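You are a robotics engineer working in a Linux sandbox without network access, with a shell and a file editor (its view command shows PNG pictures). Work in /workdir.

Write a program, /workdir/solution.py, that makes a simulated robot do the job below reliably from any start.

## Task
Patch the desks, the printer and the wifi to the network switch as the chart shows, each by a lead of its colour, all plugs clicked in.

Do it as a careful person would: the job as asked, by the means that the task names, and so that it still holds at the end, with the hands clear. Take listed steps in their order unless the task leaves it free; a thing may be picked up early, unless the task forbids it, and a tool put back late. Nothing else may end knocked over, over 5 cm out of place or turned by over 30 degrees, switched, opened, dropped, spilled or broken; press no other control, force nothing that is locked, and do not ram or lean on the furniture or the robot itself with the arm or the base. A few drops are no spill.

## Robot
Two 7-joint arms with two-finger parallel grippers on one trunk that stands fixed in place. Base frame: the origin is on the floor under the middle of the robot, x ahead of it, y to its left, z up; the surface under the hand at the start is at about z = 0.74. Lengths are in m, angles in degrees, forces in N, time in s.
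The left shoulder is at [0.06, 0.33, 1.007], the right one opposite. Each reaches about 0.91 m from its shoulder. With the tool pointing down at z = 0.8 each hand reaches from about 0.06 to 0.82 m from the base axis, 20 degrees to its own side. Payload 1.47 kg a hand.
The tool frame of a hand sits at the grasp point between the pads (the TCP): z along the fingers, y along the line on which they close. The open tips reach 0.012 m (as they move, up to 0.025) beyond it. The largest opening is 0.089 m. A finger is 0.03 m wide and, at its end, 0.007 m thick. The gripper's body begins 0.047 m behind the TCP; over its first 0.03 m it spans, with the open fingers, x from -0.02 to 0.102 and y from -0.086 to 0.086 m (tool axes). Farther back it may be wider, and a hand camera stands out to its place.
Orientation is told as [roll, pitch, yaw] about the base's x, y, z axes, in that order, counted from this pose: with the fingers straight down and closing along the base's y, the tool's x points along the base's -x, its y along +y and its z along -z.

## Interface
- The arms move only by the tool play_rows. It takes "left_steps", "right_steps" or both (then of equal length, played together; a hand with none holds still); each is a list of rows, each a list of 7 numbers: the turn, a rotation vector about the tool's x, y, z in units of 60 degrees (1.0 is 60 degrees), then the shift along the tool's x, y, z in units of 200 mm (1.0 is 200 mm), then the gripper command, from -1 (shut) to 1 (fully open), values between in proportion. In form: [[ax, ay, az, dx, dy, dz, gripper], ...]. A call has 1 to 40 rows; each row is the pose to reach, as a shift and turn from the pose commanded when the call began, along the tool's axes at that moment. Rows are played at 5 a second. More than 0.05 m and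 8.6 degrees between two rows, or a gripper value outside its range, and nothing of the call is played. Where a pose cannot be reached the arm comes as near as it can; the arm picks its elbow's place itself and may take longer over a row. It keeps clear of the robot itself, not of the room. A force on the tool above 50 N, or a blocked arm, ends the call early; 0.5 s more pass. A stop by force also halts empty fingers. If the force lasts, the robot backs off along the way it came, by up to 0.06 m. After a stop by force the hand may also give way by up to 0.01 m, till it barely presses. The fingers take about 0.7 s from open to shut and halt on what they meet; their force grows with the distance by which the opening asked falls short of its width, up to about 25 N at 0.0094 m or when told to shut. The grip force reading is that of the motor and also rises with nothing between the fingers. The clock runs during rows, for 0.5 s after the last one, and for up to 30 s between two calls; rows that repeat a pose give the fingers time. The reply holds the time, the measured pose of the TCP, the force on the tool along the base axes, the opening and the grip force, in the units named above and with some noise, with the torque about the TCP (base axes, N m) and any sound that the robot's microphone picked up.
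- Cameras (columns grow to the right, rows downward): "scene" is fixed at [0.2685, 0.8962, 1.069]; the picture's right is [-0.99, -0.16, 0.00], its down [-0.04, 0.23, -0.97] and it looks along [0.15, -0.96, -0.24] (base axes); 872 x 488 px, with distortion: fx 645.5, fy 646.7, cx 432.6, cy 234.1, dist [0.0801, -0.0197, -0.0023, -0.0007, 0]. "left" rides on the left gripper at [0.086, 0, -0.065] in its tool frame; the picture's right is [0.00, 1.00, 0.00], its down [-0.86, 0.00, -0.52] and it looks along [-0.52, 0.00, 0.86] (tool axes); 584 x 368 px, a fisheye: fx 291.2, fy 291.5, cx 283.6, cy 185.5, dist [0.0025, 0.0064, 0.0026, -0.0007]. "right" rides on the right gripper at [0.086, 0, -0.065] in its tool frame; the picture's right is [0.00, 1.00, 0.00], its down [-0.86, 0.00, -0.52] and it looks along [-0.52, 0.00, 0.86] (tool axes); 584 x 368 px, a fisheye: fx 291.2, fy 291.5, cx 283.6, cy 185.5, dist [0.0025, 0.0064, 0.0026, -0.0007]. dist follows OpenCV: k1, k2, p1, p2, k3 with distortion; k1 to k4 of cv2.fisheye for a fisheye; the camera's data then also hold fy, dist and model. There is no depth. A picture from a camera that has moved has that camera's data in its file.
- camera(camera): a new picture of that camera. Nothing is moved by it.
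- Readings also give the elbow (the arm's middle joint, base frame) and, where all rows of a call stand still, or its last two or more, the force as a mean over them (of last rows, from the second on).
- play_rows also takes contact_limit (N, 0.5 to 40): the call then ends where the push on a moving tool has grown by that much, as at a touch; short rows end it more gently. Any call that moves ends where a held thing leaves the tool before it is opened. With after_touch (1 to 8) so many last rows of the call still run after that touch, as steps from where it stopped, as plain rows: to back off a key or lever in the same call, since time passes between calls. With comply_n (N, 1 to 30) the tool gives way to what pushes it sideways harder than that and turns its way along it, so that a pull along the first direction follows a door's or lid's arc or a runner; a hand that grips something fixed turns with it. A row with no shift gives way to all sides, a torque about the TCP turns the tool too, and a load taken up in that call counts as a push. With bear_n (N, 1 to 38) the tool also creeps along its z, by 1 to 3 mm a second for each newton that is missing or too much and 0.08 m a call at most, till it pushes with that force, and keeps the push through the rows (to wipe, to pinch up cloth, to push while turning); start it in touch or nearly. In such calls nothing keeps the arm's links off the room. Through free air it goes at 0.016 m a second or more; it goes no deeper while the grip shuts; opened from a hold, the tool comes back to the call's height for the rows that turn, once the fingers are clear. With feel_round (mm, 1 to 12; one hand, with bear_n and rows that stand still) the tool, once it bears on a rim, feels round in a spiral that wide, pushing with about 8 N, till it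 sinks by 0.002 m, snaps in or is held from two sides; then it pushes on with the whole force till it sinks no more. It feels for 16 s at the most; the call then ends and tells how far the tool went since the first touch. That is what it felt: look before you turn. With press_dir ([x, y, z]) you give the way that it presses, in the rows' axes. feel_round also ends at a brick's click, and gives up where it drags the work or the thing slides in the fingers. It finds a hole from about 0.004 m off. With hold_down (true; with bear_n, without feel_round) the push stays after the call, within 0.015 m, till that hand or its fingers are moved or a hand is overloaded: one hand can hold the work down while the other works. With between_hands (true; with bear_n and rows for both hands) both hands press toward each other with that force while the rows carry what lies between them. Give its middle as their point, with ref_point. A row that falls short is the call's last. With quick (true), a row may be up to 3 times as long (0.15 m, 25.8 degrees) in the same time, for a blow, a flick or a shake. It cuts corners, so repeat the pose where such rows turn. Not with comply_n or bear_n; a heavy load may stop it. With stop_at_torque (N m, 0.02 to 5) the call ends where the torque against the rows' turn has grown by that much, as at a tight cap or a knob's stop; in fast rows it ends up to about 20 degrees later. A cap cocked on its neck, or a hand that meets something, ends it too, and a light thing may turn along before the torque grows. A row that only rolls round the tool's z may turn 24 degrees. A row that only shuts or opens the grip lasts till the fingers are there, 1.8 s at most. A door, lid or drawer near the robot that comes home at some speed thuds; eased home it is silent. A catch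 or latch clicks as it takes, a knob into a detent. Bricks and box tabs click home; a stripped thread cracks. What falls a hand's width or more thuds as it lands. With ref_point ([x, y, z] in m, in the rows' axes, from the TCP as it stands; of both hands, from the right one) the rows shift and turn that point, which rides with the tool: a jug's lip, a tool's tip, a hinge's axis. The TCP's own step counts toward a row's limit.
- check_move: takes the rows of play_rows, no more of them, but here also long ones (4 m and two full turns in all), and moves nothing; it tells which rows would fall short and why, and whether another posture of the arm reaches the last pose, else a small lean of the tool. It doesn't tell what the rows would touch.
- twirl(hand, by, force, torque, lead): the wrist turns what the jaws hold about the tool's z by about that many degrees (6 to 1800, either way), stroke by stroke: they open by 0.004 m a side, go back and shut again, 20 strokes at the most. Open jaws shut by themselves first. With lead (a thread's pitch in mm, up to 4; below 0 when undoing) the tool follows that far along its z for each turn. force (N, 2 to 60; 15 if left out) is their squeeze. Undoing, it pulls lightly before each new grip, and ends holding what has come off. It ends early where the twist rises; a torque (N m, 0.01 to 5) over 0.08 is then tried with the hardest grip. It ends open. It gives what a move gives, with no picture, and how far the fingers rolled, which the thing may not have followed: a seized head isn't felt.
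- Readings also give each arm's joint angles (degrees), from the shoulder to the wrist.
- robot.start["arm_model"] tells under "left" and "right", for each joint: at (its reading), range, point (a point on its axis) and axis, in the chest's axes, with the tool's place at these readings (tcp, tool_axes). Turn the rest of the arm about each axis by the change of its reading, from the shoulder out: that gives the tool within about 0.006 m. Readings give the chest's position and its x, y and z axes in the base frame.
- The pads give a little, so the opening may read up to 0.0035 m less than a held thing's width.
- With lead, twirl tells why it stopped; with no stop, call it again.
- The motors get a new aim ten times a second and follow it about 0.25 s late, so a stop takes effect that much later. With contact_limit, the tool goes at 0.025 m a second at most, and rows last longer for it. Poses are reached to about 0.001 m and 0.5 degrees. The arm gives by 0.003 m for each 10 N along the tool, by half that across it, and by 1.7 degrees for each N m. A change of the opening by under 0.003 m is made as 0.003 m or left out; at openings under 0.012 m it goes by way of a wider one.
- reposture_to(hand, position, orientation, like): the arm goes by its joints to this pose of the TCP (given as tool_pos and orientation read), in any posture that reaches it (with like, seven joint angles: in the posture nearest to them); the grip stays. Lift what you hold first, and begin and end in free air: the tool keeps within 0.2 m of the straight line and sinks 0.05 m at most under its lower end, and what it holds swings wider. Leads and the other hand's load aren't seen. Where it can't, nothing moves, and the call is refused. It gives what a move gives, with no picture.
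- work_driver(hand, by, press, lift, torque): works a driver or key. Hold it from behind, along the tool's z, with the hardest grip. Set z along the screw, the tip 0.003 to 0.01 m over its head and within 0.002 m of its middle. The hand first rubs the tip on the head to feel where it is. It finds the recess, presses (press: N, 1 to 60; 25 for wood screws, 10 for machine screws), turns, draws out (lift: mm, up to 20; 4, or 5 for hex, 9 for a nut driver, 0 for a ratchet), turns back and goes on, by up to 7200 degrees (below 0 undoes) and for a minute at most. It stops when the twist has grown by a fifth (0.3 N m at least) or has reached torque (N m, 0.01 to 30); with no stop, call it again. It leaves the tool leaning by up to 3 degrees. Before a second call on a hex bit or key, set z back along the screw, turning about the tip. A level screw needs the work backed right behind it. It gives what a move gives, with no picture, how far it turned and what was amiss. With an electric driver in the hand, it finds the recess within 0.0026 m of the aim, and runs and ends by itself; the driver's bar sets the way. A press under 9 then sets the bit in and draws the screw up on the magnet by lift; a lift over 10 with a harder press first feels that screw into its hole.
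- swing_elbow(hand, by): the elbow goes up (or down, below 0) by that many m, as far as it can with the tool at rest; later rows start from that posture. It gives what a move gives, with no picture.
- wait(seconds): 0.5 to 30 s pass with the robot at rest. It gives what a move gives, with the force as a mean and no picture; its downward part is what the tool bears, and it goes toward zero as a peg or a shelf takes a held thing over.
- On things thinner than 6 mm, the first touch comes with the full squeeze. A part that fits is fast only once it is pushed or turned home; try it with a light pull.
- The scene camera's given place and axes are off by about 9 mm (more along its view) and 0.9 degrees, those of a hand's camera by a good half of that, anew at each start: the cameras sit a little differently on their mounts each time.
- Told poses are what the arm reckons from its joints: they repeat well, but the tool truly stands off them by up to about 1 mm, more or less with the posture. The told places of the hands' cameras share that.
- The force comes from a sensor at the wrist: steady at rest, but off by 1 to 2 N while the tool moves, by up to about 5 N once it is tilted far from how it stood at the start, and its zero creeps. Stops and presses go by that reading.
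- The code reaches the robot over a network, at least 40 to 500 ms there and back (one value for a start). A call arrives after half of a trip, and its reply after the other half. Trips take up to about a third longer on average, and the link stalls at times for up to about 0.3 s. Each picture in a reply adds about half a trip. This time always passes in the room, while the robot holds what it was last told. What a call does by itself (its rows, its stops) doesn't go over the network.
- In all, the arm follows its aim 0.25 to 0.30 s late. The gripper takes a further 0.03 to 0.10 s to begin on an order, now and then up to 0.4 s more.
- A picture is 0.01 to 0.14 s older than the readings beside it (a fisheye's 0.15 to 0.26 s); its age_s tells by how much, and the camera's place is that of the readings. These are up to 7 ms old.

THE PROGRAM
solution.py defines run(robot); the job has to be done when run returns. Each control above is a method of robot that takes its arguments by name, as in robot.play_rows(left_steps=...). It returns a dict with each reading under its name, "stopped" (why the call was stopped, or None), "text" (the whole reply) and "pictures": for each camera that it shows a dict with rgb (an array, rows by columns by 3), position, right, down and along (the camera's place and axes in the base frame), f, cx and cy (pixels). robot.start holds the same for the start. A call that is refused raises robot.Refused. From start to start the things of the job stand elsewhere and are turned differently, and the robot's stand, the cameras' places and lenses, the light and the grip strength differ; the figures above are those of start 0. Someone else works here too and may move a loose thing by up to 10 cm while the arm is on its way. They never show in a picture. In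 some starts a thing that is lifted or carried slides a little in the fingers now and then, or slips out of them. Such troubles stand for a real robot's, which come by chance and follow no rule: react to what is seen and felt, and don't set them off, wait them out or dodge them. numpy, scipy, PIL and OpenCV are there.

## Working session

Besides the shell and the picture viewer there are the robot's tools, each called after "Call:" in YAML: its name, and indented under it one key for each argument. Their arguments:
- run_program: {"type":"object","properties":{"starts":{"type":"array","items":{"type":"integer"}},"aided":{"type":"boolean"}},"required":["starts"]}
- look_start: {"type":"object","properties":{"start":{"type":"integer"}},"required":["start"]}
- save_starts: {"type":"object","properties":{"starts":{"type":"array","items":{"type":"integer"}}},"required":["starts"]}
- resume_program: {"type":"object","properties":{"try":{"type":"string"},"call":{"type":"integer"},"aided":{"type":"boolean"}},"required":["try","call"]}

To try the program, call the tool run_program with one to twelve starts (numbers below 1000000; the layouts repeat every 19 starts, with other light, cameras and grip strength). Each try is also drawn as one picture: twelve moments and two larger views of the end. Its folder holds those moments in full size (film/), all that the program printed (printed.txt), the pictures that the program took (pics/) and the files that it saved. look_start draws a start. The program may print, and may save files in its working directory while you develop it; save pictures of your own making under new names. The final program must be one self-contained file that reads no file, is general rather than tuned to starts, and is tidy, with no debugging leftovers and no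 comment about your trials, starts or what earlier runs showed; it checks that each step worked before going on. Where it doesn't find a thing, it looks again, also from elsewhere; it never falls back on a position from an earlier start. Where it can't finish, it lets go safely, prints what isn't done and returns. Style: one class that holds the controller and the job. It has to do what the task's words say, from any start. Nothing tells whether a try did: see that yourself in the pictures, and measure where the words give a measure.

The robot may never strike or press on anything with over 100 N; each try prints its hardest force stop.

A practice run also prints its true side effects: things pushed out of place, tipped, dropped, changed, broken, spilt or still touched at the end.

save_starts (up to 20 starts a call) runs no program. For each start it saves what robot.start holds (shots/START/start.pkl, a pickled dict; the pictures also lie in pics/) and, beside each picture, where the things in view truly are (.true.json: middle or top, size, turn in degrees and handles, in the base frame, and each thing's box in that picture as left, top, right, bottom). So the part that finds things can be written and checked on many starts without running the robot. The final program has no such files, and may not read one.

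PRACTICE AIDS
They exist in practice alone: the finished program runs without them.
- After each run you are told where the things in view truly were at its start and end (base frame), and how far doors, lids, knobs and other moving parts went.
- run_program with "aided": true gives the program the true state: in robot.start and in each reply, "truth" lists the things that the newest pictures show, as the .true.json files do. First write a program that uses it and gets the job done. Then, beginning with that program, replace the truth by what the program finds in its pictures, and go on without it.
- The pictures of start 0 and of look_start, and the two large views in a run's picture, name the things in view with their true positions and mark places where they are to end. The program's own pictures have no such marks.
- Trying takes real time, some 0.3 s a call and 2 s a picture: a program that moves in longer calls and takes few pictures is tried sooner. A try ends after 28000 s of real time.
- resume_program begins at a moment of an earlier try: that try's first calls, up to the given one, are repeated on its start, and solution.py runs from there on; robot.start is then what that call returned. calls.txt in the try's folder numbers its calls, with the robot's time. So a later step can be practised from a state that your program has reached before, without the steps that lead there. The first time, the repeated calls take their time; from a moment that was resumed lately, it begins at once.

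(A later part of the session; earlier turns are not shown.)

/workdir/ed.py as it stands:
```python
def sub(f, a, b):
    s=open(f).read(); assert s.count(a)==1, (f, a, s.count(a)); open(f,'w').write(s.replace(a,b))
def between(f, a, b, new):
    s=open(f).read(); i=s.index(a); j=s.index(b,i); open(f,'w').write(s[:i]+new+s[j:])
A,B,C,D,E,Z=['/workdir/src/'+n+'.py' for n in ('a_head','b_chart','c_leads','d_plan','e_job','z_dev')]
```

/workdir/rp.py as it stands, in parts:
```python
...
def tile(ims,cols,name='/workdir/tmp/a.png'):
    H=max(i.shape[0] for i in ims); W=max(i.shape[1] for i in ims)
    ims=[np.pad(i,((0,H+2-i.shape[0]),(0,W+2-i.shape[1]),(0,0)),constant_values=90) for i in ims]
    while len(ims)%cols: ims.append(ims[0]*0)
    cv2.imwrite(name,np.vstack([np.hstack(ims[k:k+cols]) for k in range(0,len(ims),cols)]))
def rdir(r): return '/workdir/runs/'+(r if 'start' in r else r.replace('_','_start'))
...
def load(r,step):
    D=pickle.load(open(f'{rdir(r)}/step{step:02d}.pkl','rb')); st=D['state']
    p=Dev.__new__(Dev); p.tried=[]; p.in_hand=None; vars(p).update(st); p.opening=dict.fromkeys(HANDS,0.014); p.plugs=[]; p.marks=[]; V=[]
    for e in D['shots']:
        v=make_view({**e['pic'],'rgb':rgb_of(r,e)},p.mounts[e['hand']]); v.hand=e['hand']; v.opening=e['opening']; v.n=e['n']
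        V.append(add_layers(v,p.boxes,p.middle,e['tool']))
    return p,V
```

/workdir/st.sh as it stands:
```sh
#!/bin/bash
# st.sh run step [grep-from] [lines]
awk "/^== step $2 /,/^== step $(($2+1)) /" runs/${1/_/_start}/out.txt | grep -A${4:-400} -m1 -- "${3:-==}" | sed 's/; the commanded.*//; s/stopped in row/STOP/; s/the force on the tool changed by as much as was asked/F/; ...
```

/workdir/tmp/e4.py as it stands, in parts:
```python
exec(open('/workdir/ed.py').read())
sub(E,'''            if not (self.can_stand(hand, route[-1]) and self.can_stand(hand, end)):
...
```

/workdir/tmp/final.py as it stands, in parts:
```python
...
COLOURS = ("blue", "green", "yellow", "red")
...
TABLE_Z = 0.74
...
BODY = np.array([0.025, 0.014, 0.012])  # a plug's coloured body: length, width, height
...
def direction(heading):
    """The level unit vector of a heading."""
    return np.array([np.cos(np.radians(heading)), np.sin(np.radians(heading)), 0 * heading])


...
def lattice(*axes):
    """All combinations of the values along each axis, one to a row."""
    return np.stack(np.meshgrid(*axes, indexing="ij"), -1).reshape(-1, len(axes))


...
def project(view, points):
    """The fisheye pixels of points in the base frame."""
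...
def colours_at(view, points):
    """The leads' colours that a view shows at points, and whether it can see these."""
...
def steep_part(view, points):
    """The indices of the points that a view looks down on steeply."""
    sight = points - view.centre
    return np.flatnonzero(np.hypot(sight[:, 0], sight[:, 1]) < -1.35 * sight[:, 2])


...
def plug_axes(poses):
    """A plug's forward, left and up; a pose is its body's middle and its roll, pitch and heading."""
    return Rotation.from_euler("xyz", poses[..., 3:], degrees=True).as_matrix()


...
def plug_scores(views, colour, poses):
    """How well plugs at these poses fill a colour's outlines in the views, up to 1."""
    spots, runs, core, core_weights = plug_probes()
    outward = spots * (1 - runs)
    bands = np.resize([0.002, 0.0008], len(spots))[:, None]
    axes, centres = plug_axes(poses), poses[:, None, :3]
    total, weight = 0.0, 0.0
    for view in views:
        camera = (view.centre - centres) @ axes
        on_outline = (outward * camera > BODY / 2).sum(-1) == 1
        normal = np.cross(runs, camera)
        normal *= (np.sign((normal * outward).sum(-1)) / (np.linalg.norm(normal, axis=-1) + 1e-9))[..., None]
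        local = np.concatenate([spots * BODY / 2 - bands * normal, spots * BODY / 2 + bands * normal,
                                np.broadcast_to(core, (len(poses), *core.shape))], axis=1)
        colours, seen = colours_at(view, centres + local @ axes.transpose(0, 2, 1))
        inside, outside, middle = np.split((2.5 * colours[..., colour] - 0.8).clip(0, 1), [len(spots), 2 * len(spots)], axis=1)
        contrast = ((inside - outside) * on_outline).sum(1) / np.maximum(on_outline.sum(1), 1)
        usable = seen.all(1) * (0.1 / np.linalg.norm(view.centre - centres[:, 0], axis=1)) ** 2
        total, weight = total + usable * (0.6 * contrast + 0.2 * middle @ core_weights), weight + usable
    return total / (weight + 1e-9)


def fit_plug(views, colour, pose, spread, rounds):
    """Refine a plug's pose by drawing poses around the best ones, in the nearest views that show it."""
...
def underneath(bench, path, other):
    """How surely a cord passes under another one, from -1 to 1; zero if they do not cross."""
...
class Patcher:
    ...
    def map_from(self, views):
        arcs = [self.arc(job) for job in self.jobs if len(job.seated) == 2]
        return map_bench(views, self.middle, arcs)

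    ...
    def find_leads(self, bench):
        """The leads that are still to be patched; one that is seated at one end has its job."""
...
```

View /workdir/tmp/a.png

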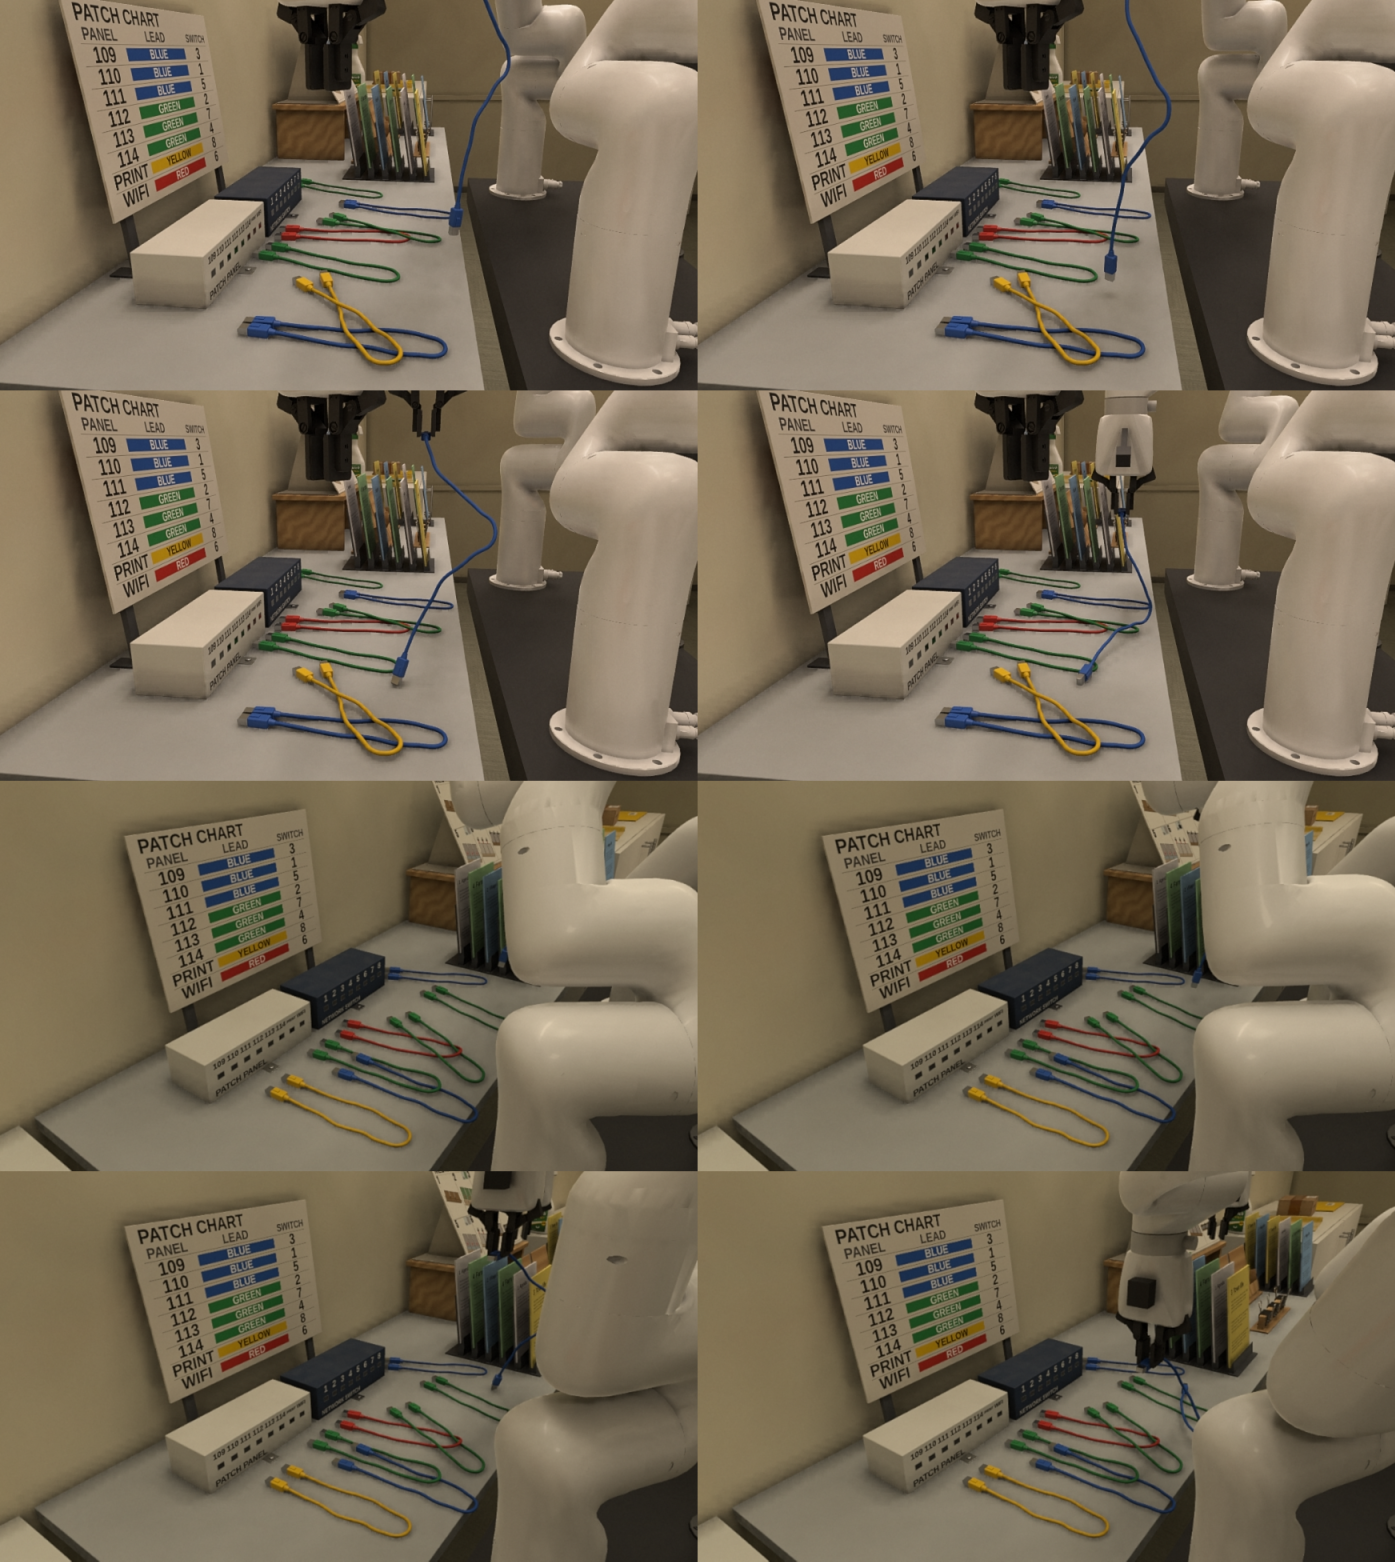

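```bash
cd /workdir
J=1 ./st.sh 020_20 5 "==" 30 | sed 's/F=\[[^]]*\] w=[0-9.]*//; s/approached as far as the arm can//' | cut -c1-260; echo; J=1 ./st.sh 020_20 4 "take" 14 | sed 's/F=\[[^]]*\] w=[0-9.]*//'
```

```text
== step 5 call 352 t=610.1 real=1484 cpu=47 seated=4
#353 t=611.5 l n=1 p=[0.3606,0.4193,1.0601] o=[0.0,0.0,60.1]  J=[-16,-32,0,131,0,81,-136] ez=1.28
#353 t=611.5 r n=1 p=[0.3009,-0.0498,0.8999] o=[0.1,0.2,-113.6]  J=[21,-16,28,144,10,51,-25] ez=1.30
#354 t=614.5 l n=12 p=[0.3599,0.4195,1.06] o=[0.0,0.0,60.1]  J=[-16,-33,0,131,0,81,-136] ez=1.28
#354 t=614.5 r n=12 p=[0.3597,-0.4198,1.0594] o=[0.0,0.0,-60.1]  J=[19,-37,-26,131,-15,84,-120] ez=1.27
#355 t=615.9 reposture right J=[-14,-32,-2,131,-1,81,-136] p=[0.3603,-0.4202,1.0596] None
#356 t=619.1 l n=13 p=[0.6402,0.5335,0.9475] o=[0.1,13.1,27.9]  J=[-18,46,-4,52,4,95,-173] ez=1.17
#356 t=619.1 r n=13 p=[0.6473,-0.1985,0.9479] o=[-0.1,12.7,0.1]  J=[6,41,10,61,-4,91,-166] ez=1.20
#359 t=621.2 l n=6 p=[0.5351,0.433,0.9739] o=[-0.1,-6.2,20.7]  J=[-11,-2,-1,119,-1,56,-171] ez=1.30
#359 t=621.2 r n=6 p=[0.5416,-0.0993,0.9748] o=[0.3,-5.5,-0.1]  J=[12,8,15,107,-5,60,-150] ez=1.29
#362 t=624.3 l n=6 p=[0.5767,0.2877,0.9395] o=[-0.1,20.1,6.6]  J=[-2,28,7,83,1,90,-169] ez=1.24
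#362 t=624.3 r n=6 p=[0.5763,0.0196,0.9386] o=[-0.2,19.6,0.1]  J=[29,65,8,20,4,112,-146] ez=1.08
#365 t=625.7 l n=7 p=[0.5389,0.2871,0.9428] o=[0.0,17.1,6.1]  J=[-3,17,8,98,1,82,-169] ez=1.27
#365 t=625.7 r n=7 p=[0.5582,0.0216,0.9421] o=[-0.3,18.4,0.1]  J=[31,77,7,-4,3,122,-145] ez=1.02 right hand out of reach,: row 1 (row 1: joint 4 at its end (1 is at the shou
#368 t=626.8 l n=8 p=[0.5191,0.3212,0.9447] o=[-0.2,16.0,10.0]  J=[-6,12,6,104,2,80,-170] ez=1.28
#368 t=626.8 r n=8 p=[0.5585,0.0199,0.9416] o=[-0.4,18.5,0.0]  J=[31,77,7,-4,3,123,-145] ez=1.02 right hand out of reach,: row 1 (row 1: joint 4 at its end (1 is at the shou
seated fill [1.0,1.0,1.0,1.0]
lead green cost=-5.31 pickup=0.81 job=False sure=True l:[0.4313 0.0968 0.7484 0.0 -1.2 58.4]/0.66 r:[0.4689 0.0492 0.7469 0.0 -4.3 38.4]/0.73
lead yellow cost=-2.24 pickup=None job=False sure=True l:[0.4922 0.2668 0.7463 0.0 -0.7 -61.6]/0.82 r:[0.5478 0.3606 0.7466 0.0 -3.6 2.5]/0.85
lead blue cost=-0.90 pickup=None job=False sure=True l:[0.5131 0.0485 0.7483 0.0 -2.9 -48.5]/0.71 r:[0.5860 -0.1567 0.7458 0.0 -0.7 121.9]/0.52
lead blue cost=1.00 pickup=None job=False sure=True l:[0.6469 0.4977 0.7465 0.0 -4.2 6.0]/0.78 r:[0.6513 0.4579 0.7465 0.0 -2.3 7.7]/0.78
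lead blue cost=1.00 pickup=None job=False sure=True l:[0.6758 -0.1952 0.7458 0.0 0.2 28.5]/0.74 r:[0.6551 -0.1610 0.7459 0.0 -0.9 30.9]/0.77
lead red cost=1.18 pickup=None job=False sure=True l:[0.5234 0.0157 0.7470 0.0 -0.1 -53.4]/0.86 r:[0.5122 -0.0042 0.7465 0.0 -0.1 -35.3]/0.84
PATCH green {'panel': 5,'switch': 3} {grasps=({hand=left flip=0 pose=[0.4268 0.0896 0.7719 0.0 0.0 58.4] opening=0.0280 back=0.0085 pitch=0 cost=0.1788},{hand=right flip=0 pose=[0.4623 0.0439 0.7704 0.0 0.0 38.4] opening=0.0280 ba
> pick B {hand=left flip=0 pose=[0.4268 0.0896 0.7719 0.0 0.0 58.4] opening=0.0280 back=0.0085 pitch=0 cost=0.1788} {colour=1 pose=[0.4313 0.0968 0.7484 0.0 -1.2 58.4] score=0.6557}
#371 t=634.0 l n=12 p=[0.5117,0.3031,0.9401] o=[-0.1,14.8,14.1]  J=[-4,10,6,108,3,77,-165] ez=1.29
#371 t=634.0 r n=12 p=[0.5587,0.0188,0.9435] o=[-0.4,18.5,-0.4]  J=[31,77,7,-4,3,123,-144] ez=1.02 right hand out of reach,: row 1 (row 1: joint 4 at its end (1 is at the sho
< pick False
> lay_aside () {colour=1 ports={'panel': 5,'switch': 3} seated=set()} 
< lay_aside None
< advance True

> take right [0.4231 0.2438 0.7649 0.0 0.0 -140.7] 
#338 t=572.1 r n=20 cl=3 p=[0.4232,0.2439,0.7653] o=[-0.3,0.1,-140.7]  J=[52,56,8,67,-8,58,22] ez=1.13
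#339 t=573.1 r n=1 p=[0.4232,0.2439,0.7652] o=[-0.3,0.1,-140.7]  J=[52,56,8,67,-8,58,22] ez=1.13
< take 0.0041
#340 t=575.1 r n=2 cl=4 p=[0.4228,0.2442,0.8001] o=[0.1,0.0,-140.6]  J=[53,53,8,66,-8,62,22] ez=1.14
#341 t=578.3 r n=4 cl=4 p=[0.4259,0.1797,0.7993] o=[0.0,0.0,-121.9]  J=[45,42,12,86,-10,53,2] ez=1.19
#342 t=581.6 r n=4 cl=4 p=[0.4515,0.1189,0.8002] o=[-0.1,0.1,-102.5]  J=[36,36,16,96,-12,49,-21] ez=1.21
#343 t=584.8 r n=4 cl=4 p=[0.4938,0.071,0.8006] o=[-0.3,-0.1,-83.7]  J=[27,36,19,97,-14,50,-44] ez=1.21
#344 t=595.1 r n=13 cl=4 p=[0.3587,-0.1302,0.7994] o=[0.2,-0.1,-83.7]  J=[12,-2,22,152,1,30,-63] ez=1.30
#345 t=597.1 r n=2 cl=4 p=[0.3354,-0.1071,0.8005] o=[0.2,0.1,-93.5]  J=[15,-3,25,152,3,30,-49] ez=1.30
#346 t=599.0 r n=2 cl=4 p=[0.3151,-0.0796,0.7996] o=[-0.1,-0.2,-103.6]  J=[17,-2,28,152,2,31,-34] ez=1.30
#347 t=601.0 r n=2 cl=4 p=[0.3006,-0.0493,0.7995] o=[-0.3,0.0,-113.6]  J=[19,0,30,149,1,31,-18] ez=1.30
> put_down right 
#348 t=603.4 r n=9 cl=3 p=[0.3012,-0.0494,0.7674] o=[-0.2,0.0,-113.6]  J=[19,7,29,150,-7,25,-12] ez=1.29
#349 t=604.4 r n=1 p=[0.3012,-0.0494,0.7674] o=[-0.2,0.0,-113.6]  J=[19,7,29,150,-7,25,-12] ez=1.29
```

```bash
cd /workdir && cat src/b_chart.py | sed -n 1,25p; grep -n "def colour_shares" -A22 src/*.py | head -40; cat > t26.py <<'E'
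exec(open('/workdir/rp.py').read())
p,V=load('020_30',4)
pose=np.array([0.3785,0.2744,0.746,0,0,-35.1])
ims=[]
for v in sorted(V,key=lambda v:np.linalg.norm(v.centre-pose[:3]))[:4]:
    c=np.int32(project(v,pose[:3])); r=60 if v is V[-1] else 30
    cr=lambda a: cv2.resize(cv2.getRectSubPix(np.float32(a),(2*r,2*r),(float(c[0]),float(c[1]))),(360,360),interpolation=cv2.INTER_NEAREST)
    a=np.uint8(cr(v.rgb)[:,:,::-1].clip(0,255)).copy(); b=np.uint8(np.dstack([cr(v.shares[...,2].copy())]*3).clip(0,1)*255).copy()
    for q in lattice([-1,1],[-1,1],[-1,1])*BODY/2:
        u=(project(v,pose[:3]+plug_axes(pose)@q)-c+r)*180/r
        for im in (a,b): cv2.circle(im,(int(u[0]),int(u[1])),2,(0,0,255),-1)
    ims.append(np.vstack([a,b]))
tile(ims,4)
E
python3 t26.py
```

```text
# ---------------------------------------------------------------- colours and the chart

def colour_shares(rgb, white):
    """For each pixel, how fully it has each of the leads' colours."""
    red, green, blue = np.moveaxis(cv2.GaussianBlur(rgb, (0, 0), 0.6) / white.astype(np.float32), -1, 0)
    most, least = np.maximum(np.maximum(red, green), blue), np.minimum(np.minimum(red, green), blue)
    hue = np.degrees(np.arctan2(0.866 * (green - blue), red - 0.5 * (green + blue)))
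    nearest = np.abs(wrap(hue[..., None] - np.array([218, 135, 46, 0], np.float32))).argmin(-1)
    share = (most - least) / (most + 0.25) / np.array([0.56, 0.46, 0.72, 0.64], np.float32)[nearest]
    return np.eye(len(COLOURS), dtype=np.float32)[nearest] * share[..., None]


def glyph(patch):
    """Dark print on a light ground, centred and scaled so that prints can be compared."""
    ground, ink = np.percentile(patch, 75), np.percentile(patch, 1)
    dark = np.clip((ground - patch) / max(ground - ink, 1.0), 0, 1).astype(np.float32)
    moments = cv2.moments(np.clip(dark - 0.35, 0, 1))
    mass = moments["m00"] + 1e-6
    scale = np.sqrt((moments["mu20"] + moments["mu02"]) / mass + 1e-6) / 14
    placing = np.array([[scale, 0, moments["m10"] / mass - 32 * scale], [0, scale, moments["m01"] / mass - 32 * scale]])
    dark = cv2.warpAffine(dark, placing, (64, 64), flags=cv2.INTER_LINEAR | cv2.WARP_INVERSE_MAP)
    dark = cv2.GaussianBlur(dark, (0, 0), 1.0) - cv2.GaussianBlur(dark, (0, 0), 5.0)
    return dark.ravel() / (np.linalg.norm(dark) + 1e-6)
src/b_chart.py:5:def colour_shares(rgb, white):
src/b_chart.py-6-    """For each pixel, how fully it has each of the leads' colours."""
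src/b_chart.py-7-    red, green, blue = np.moveaxis(cv2.GaussianBlur(rgb, (0, 0), 0.6) / white.astype(np.float32), -1, 0)
src/b_chart.py-8-    most, least = np.maximum(np.maximum(red, green), blue), np.minimum(np.minimum(red, green), blue)
src/b_chart.py-9-    hue = np.degrees(np.arctan2(0.866 * (green - blue), red - 0.5 * (green + blue)))
src/b_chart.py-10-    nearest = np.abs(wrap(hue[..., None] - np.array([218, 135, 46, 0], np.float32))).argmin(-1)
src/b_chart.py-11-    share = (most - least) / (most + 0.25) / np.array([0.56, 0.46, 0.72, 0.64], np.float32)[nearest]
src/b_chart.py-12-    return np.eye(len(COLOURS), dtype=np.float32)[nearest] * share[..., None]
src/b_chart.py-13-
src/b_chart.py-14-
src/b_chart.py-15-def glyph(patch):
src/b_chart.py-16-    """Dark print on a light ground, centred and scaled so that prints can be compared."""
src/b_chart.py-17-    ground, ink = np.percentile(patch, 75), np.percentile(patch, 1)
src/b_chart.py-18-    dark = np.clip((ground - patch) / max(ground - ink, 1.0), 0, 1).astype(np.float32)
src/b_chart.py-19-    moments = cv2.moments(np.clip(dark - 0.35, 0, 1))
src/b_chart.py-20-    mass = moments["m00"] + 1e-6
src/b_chart.py-21-    scale = np.sqrt((moments["mu20"] + moments["mu02"]) / mass + 1e-6) / 14
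src/b_chart.py-22-    placing = np.array([[scale, 0, moments["m10"] / mass - 32 * scale], [0, scale, moments["m01"] / mass - 32 * scale]])
src/b_chart.py-23-    dark = cv2.warpAffine(dark, placing, (64, 64), flags=cv2.INTER_LINEAR | cv2.WARP_INVERSE_MAP)
src/b_chart.py-24-    dark = cv2.GaussianBlur(dark, (0, 0), 1.0) - cv2.GaussianBlur(dark, (0, 0), 5.0)
src/b_chart.py-25-    return dark.ravel() / (np.linalg.norm(dark) + 1e-6)
src/b_chart.py-26-
src/b_chart.py-27-
```

View /workdir/tmp/a.png

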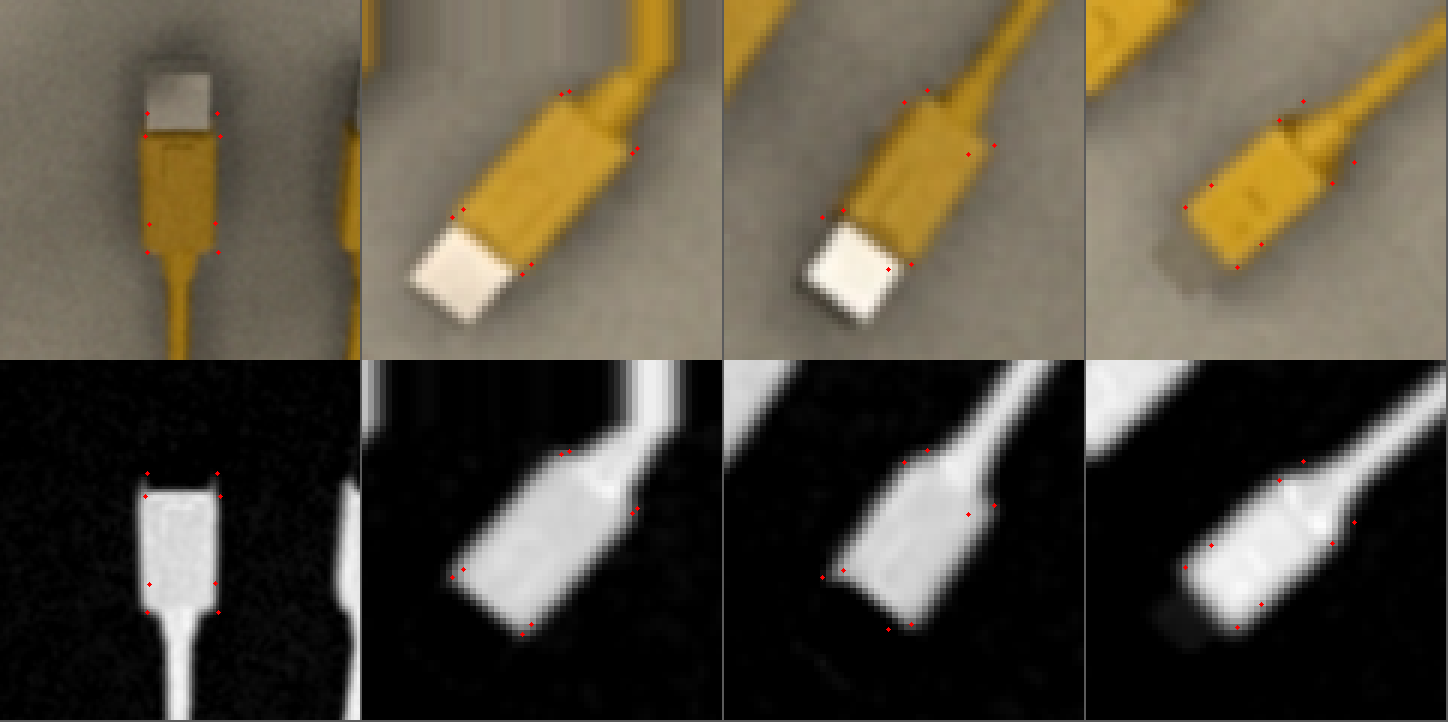

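```bash
cd /workdir && cat > t27.py <<'E'
exec(open('/workdir/rp.py').read())
import re
# z of survey fits and hover fits for plugs that lie flat at their start places
rows=[]
for r in ['020_20','020_22','020_24','020_27','020_30','020_36']:
    T=open(rdir(r)+'/out.txt').read().split('== step ')[1:]
    for k,s in enumerate(T[:14]):
        m=re.search(r'> pick B \{hand=(\w+) flip=(\S+).*colour=(\d) pose=\[([^]]*)\]',s)
        if not m: continue
        p,V=load(r,k); pose=np.array(m[4].split(),float); c=int(m[3])
        if pose[2]>0.7485 or len(V)<11: continue
        a=fit_plug(V[:10],c,pose,0.7,4); b=fit_plug([V[10],*V[:10]],c,a.pose,0.6,5)
        rows.append([c,m[2]!='0',a.pose[2]*1000-746,b.pose[2]*1000-746,a.score,b.score,(b.pose-a.pose)[:3]@direction(pose[5])*1000,b.pose[4]])
R=np.array(rows)
for c in range(4):
    for f in (0,1):
        x=R[(R[:,0]==c)&(R[:,1]==f)]
        if len(x): print(COLOURS[c],f,len(x),x[:,2:].mean(0).round(2),x[:,2:4].max(0).round(1))
E
python3 t27.py; python3 - <<'E'
exec(open('/workdir/ed.py').read())
sub(C,"        on_outline = (outward * camera > BODY / 2).sum(-1) == 1\n","        on_outline = ((outward * camera > BODY / 2) & (outward < [1, 2, 2])).sum(-1) == 1      # the nose hides the front\n")
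E
python3 t27.py
```

```text
blue 0 10 [0.63 0.97 0.76 0.81 0.19 2.76] [2.1 1.5]
blue 1 2 [ 0.25  0.91  0.7   0.73 -0.35 -5.85] [0.4 1.2]
green 0 14 [ 0.55  0.54  0.7   0.77  0.26 -0.34] [1.5 2.6]
green 1 1 [-0.28  0.98  0.68  0.78 -1.88 -4.24] [-0.3  1. ]
yellow 0 3 [1.09 1.06 0.79 0.85 0.36 0.83] [2.1 1.7]
yellow 1 1 [  2.     3.5    0.79   0.77  -1.24 -12.96] [2.  3.5]
red 0 5 [0.59 0.95 0.78 0.83 0.34 0.  ] [1.3 1.9]
blue 0 10 [0.27 0.57 0.76 0.81 0.16 2.63] [1.3 1. ]
blue 1 2 [ 0.13  1.34  0.72  0.78  0.09 -4.45] [0.2 1.6]
green 0 14 [ 0.24  0.28  0.71  0.78  0.21 -0.26] [1.  1.8]
green 1 1 [-0.29 -0.33  0.68  0.82  1.22  0.58] [-0.3 -0.3]
yellow 0 3 [ 0.44  0.24  0.79  0.86 -0.08  1.37] [1.1 0.3]
yellow 1 1 [1.25 1.17 0.82 0.88 0.17 1.4 ] [1.2 1.2]
red 0 5 [ 0.09  0.34  0.8   0.84  0.28 -0.26] [0.3 0.8]
```

```bash
cd /workdir && cat > t28.py <<'E'
exec(open('/workdir/rp.py').read())
def by_colour(bench,a,b):
    gaps=np.linalg.norm(a.cord[:,None]-b.cord,axis=-1)
    fa,fb=[np.linspace(l.cord[:-1],l.cord[1:],4,endpoint=False).reshape(-1,2) for l in (a,b)]
    g=np.linalg.norm(fa[:,None]-fb,axis=-1); i,j=np.nonzero(g<0.0015)
    if not len(i): return np.nan
    pts=np.column_stack([(fa[i]+fb[j])/2,np.full(len(i),TABLE_Z+0.005)]); tot=np.zeros(4)
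    for v in bench.views:
        k=steep_part(v,pts)
        if len(k):
            col,seen=colours_at(v,pts[k]); tot+=(col*seen[:,None]).sum(0)
    return (tot[b.colour]-tot[a.colour])/tot.sum()
for r,ks in [('020_20',(0,5,8)),('020_22',(0,3,9,11,13,15)),('020_24',(0,5)),('020_27',(0,9,10)),('020_30',(0,)),('020_36',(0,)),('019_2',(0,)),('019_4',(0,)),('019_6',(0,)),('019_7',(0,)),('019_9',(0,))]:
    for k in ks:
        p,V=load(r,k); b=p.map_from(V[:10]); L=p.find_leads(b); o=[]
        for x,y in itertools.combinations(L,2):
            u=underneath(b,x.cord,y.cord)
            if u: o.append(f"{COLOURS[x.colour][0]}{COLOURS[y.colour][0]} {u:+.1f}/{by_colour(b,x,y):+.1f}")
        print(r,k,len(L),' | '.join(o))
E
python3 t28.py 2>&1 | grep -v pairs
```

```text
020_20 0 8 bg +1.0/+0.9
020_20 5 6 bb -0.3/+0.0 | br -0.9/+nan | gr -1.0/-0.9
020_20 8 5 bb -0.4/+0.0 | br -0.1/+nan
020_22 0 8 bg -0.7/+nan | gr +1.0/+0.5 | gy +1.0/+1.0
020_22 3 6 br +1.0/+0.2 | gy +1.0/+1.0
020_22 9 4 gy +1.0/+1.0
020_22 11 4 gy -1.0/+0.3
020_22 13 4 gy +0.6/-0.0
020_22 15 4 by +1.0/+0.9 | gy -1.0/+0.0
020_24 0 8 br +1.0/+0.6
020_24 5 5 
020_27 0 8 bg +1.0/+1.0 | gr -1.0/-0.5
020_27 9 3 bg +1.0/+1.0
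020_27 10 3 bb -1.0/+0.0 | bg +1.0/+0.2
020_30 0 8 bg -1.0/-0.9
020_36 0 8 bg -1.0/-0.5 | bg -0.7/+nan
019_2 0 8 bg +1.0/-0.5
019_4 0 8 gr +0.3/+nan
019_6 0 8 bg +1.0/+0.9 | gg -1.0/+0.0
019_7 0 8 bg +0.4/+nan | bg +1.0/-0.0
019_9 0 8 
```

```bash
cd /workdir && cat > t29.py <<'E'
exec(open('/workdir/rp.py').read())
ims=[]
for r,k,cs in [('019_2',0,(0,1)),('019_7',0,(0,1)),('020_22',3,(0,3)),('020_27',10,(0,1)),('020_22',0,(0,1)),('020_22',11,(1,2))]:
    p,V=load(r,k); b=p.map_from(V[:10]); L=p.find_leads(b)
    for x,y in itertools.combinations(L,2):
        if (x.colour,y.colour)==cs and underneath(b,x.cord,y.cord):
            g=np.linalg.norm(x.cord[:,None]-y.cord,axis=-1); q=np.array([*x.cord[g.min(1).argmin()],0.745])
            v=min((v for v in V[:10] if colours_at(v,q[None])[1][0]),key=lambda v:np.linalg.norm(v.centre-q)); c=project(v,q)
            a=np.uint8(cv2.resize(cv2.getRectSubPix(v.rgb,(100,100),tuple(map(float,c))),(400,400),interpolation=cv2.INTER_CUBIC).clip(0,255)[:,:,::-1]).copy()
            cv2.putText(a,f"{r}:{k} {underneath(b,x.cord,y.cord):+.1f}",(4,16),0,0.6,(255,255,255),1); ims.append(a)
tile(ims,4)
E
python3 t29.py | grep -v pairs
```

```text
(no output)
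```

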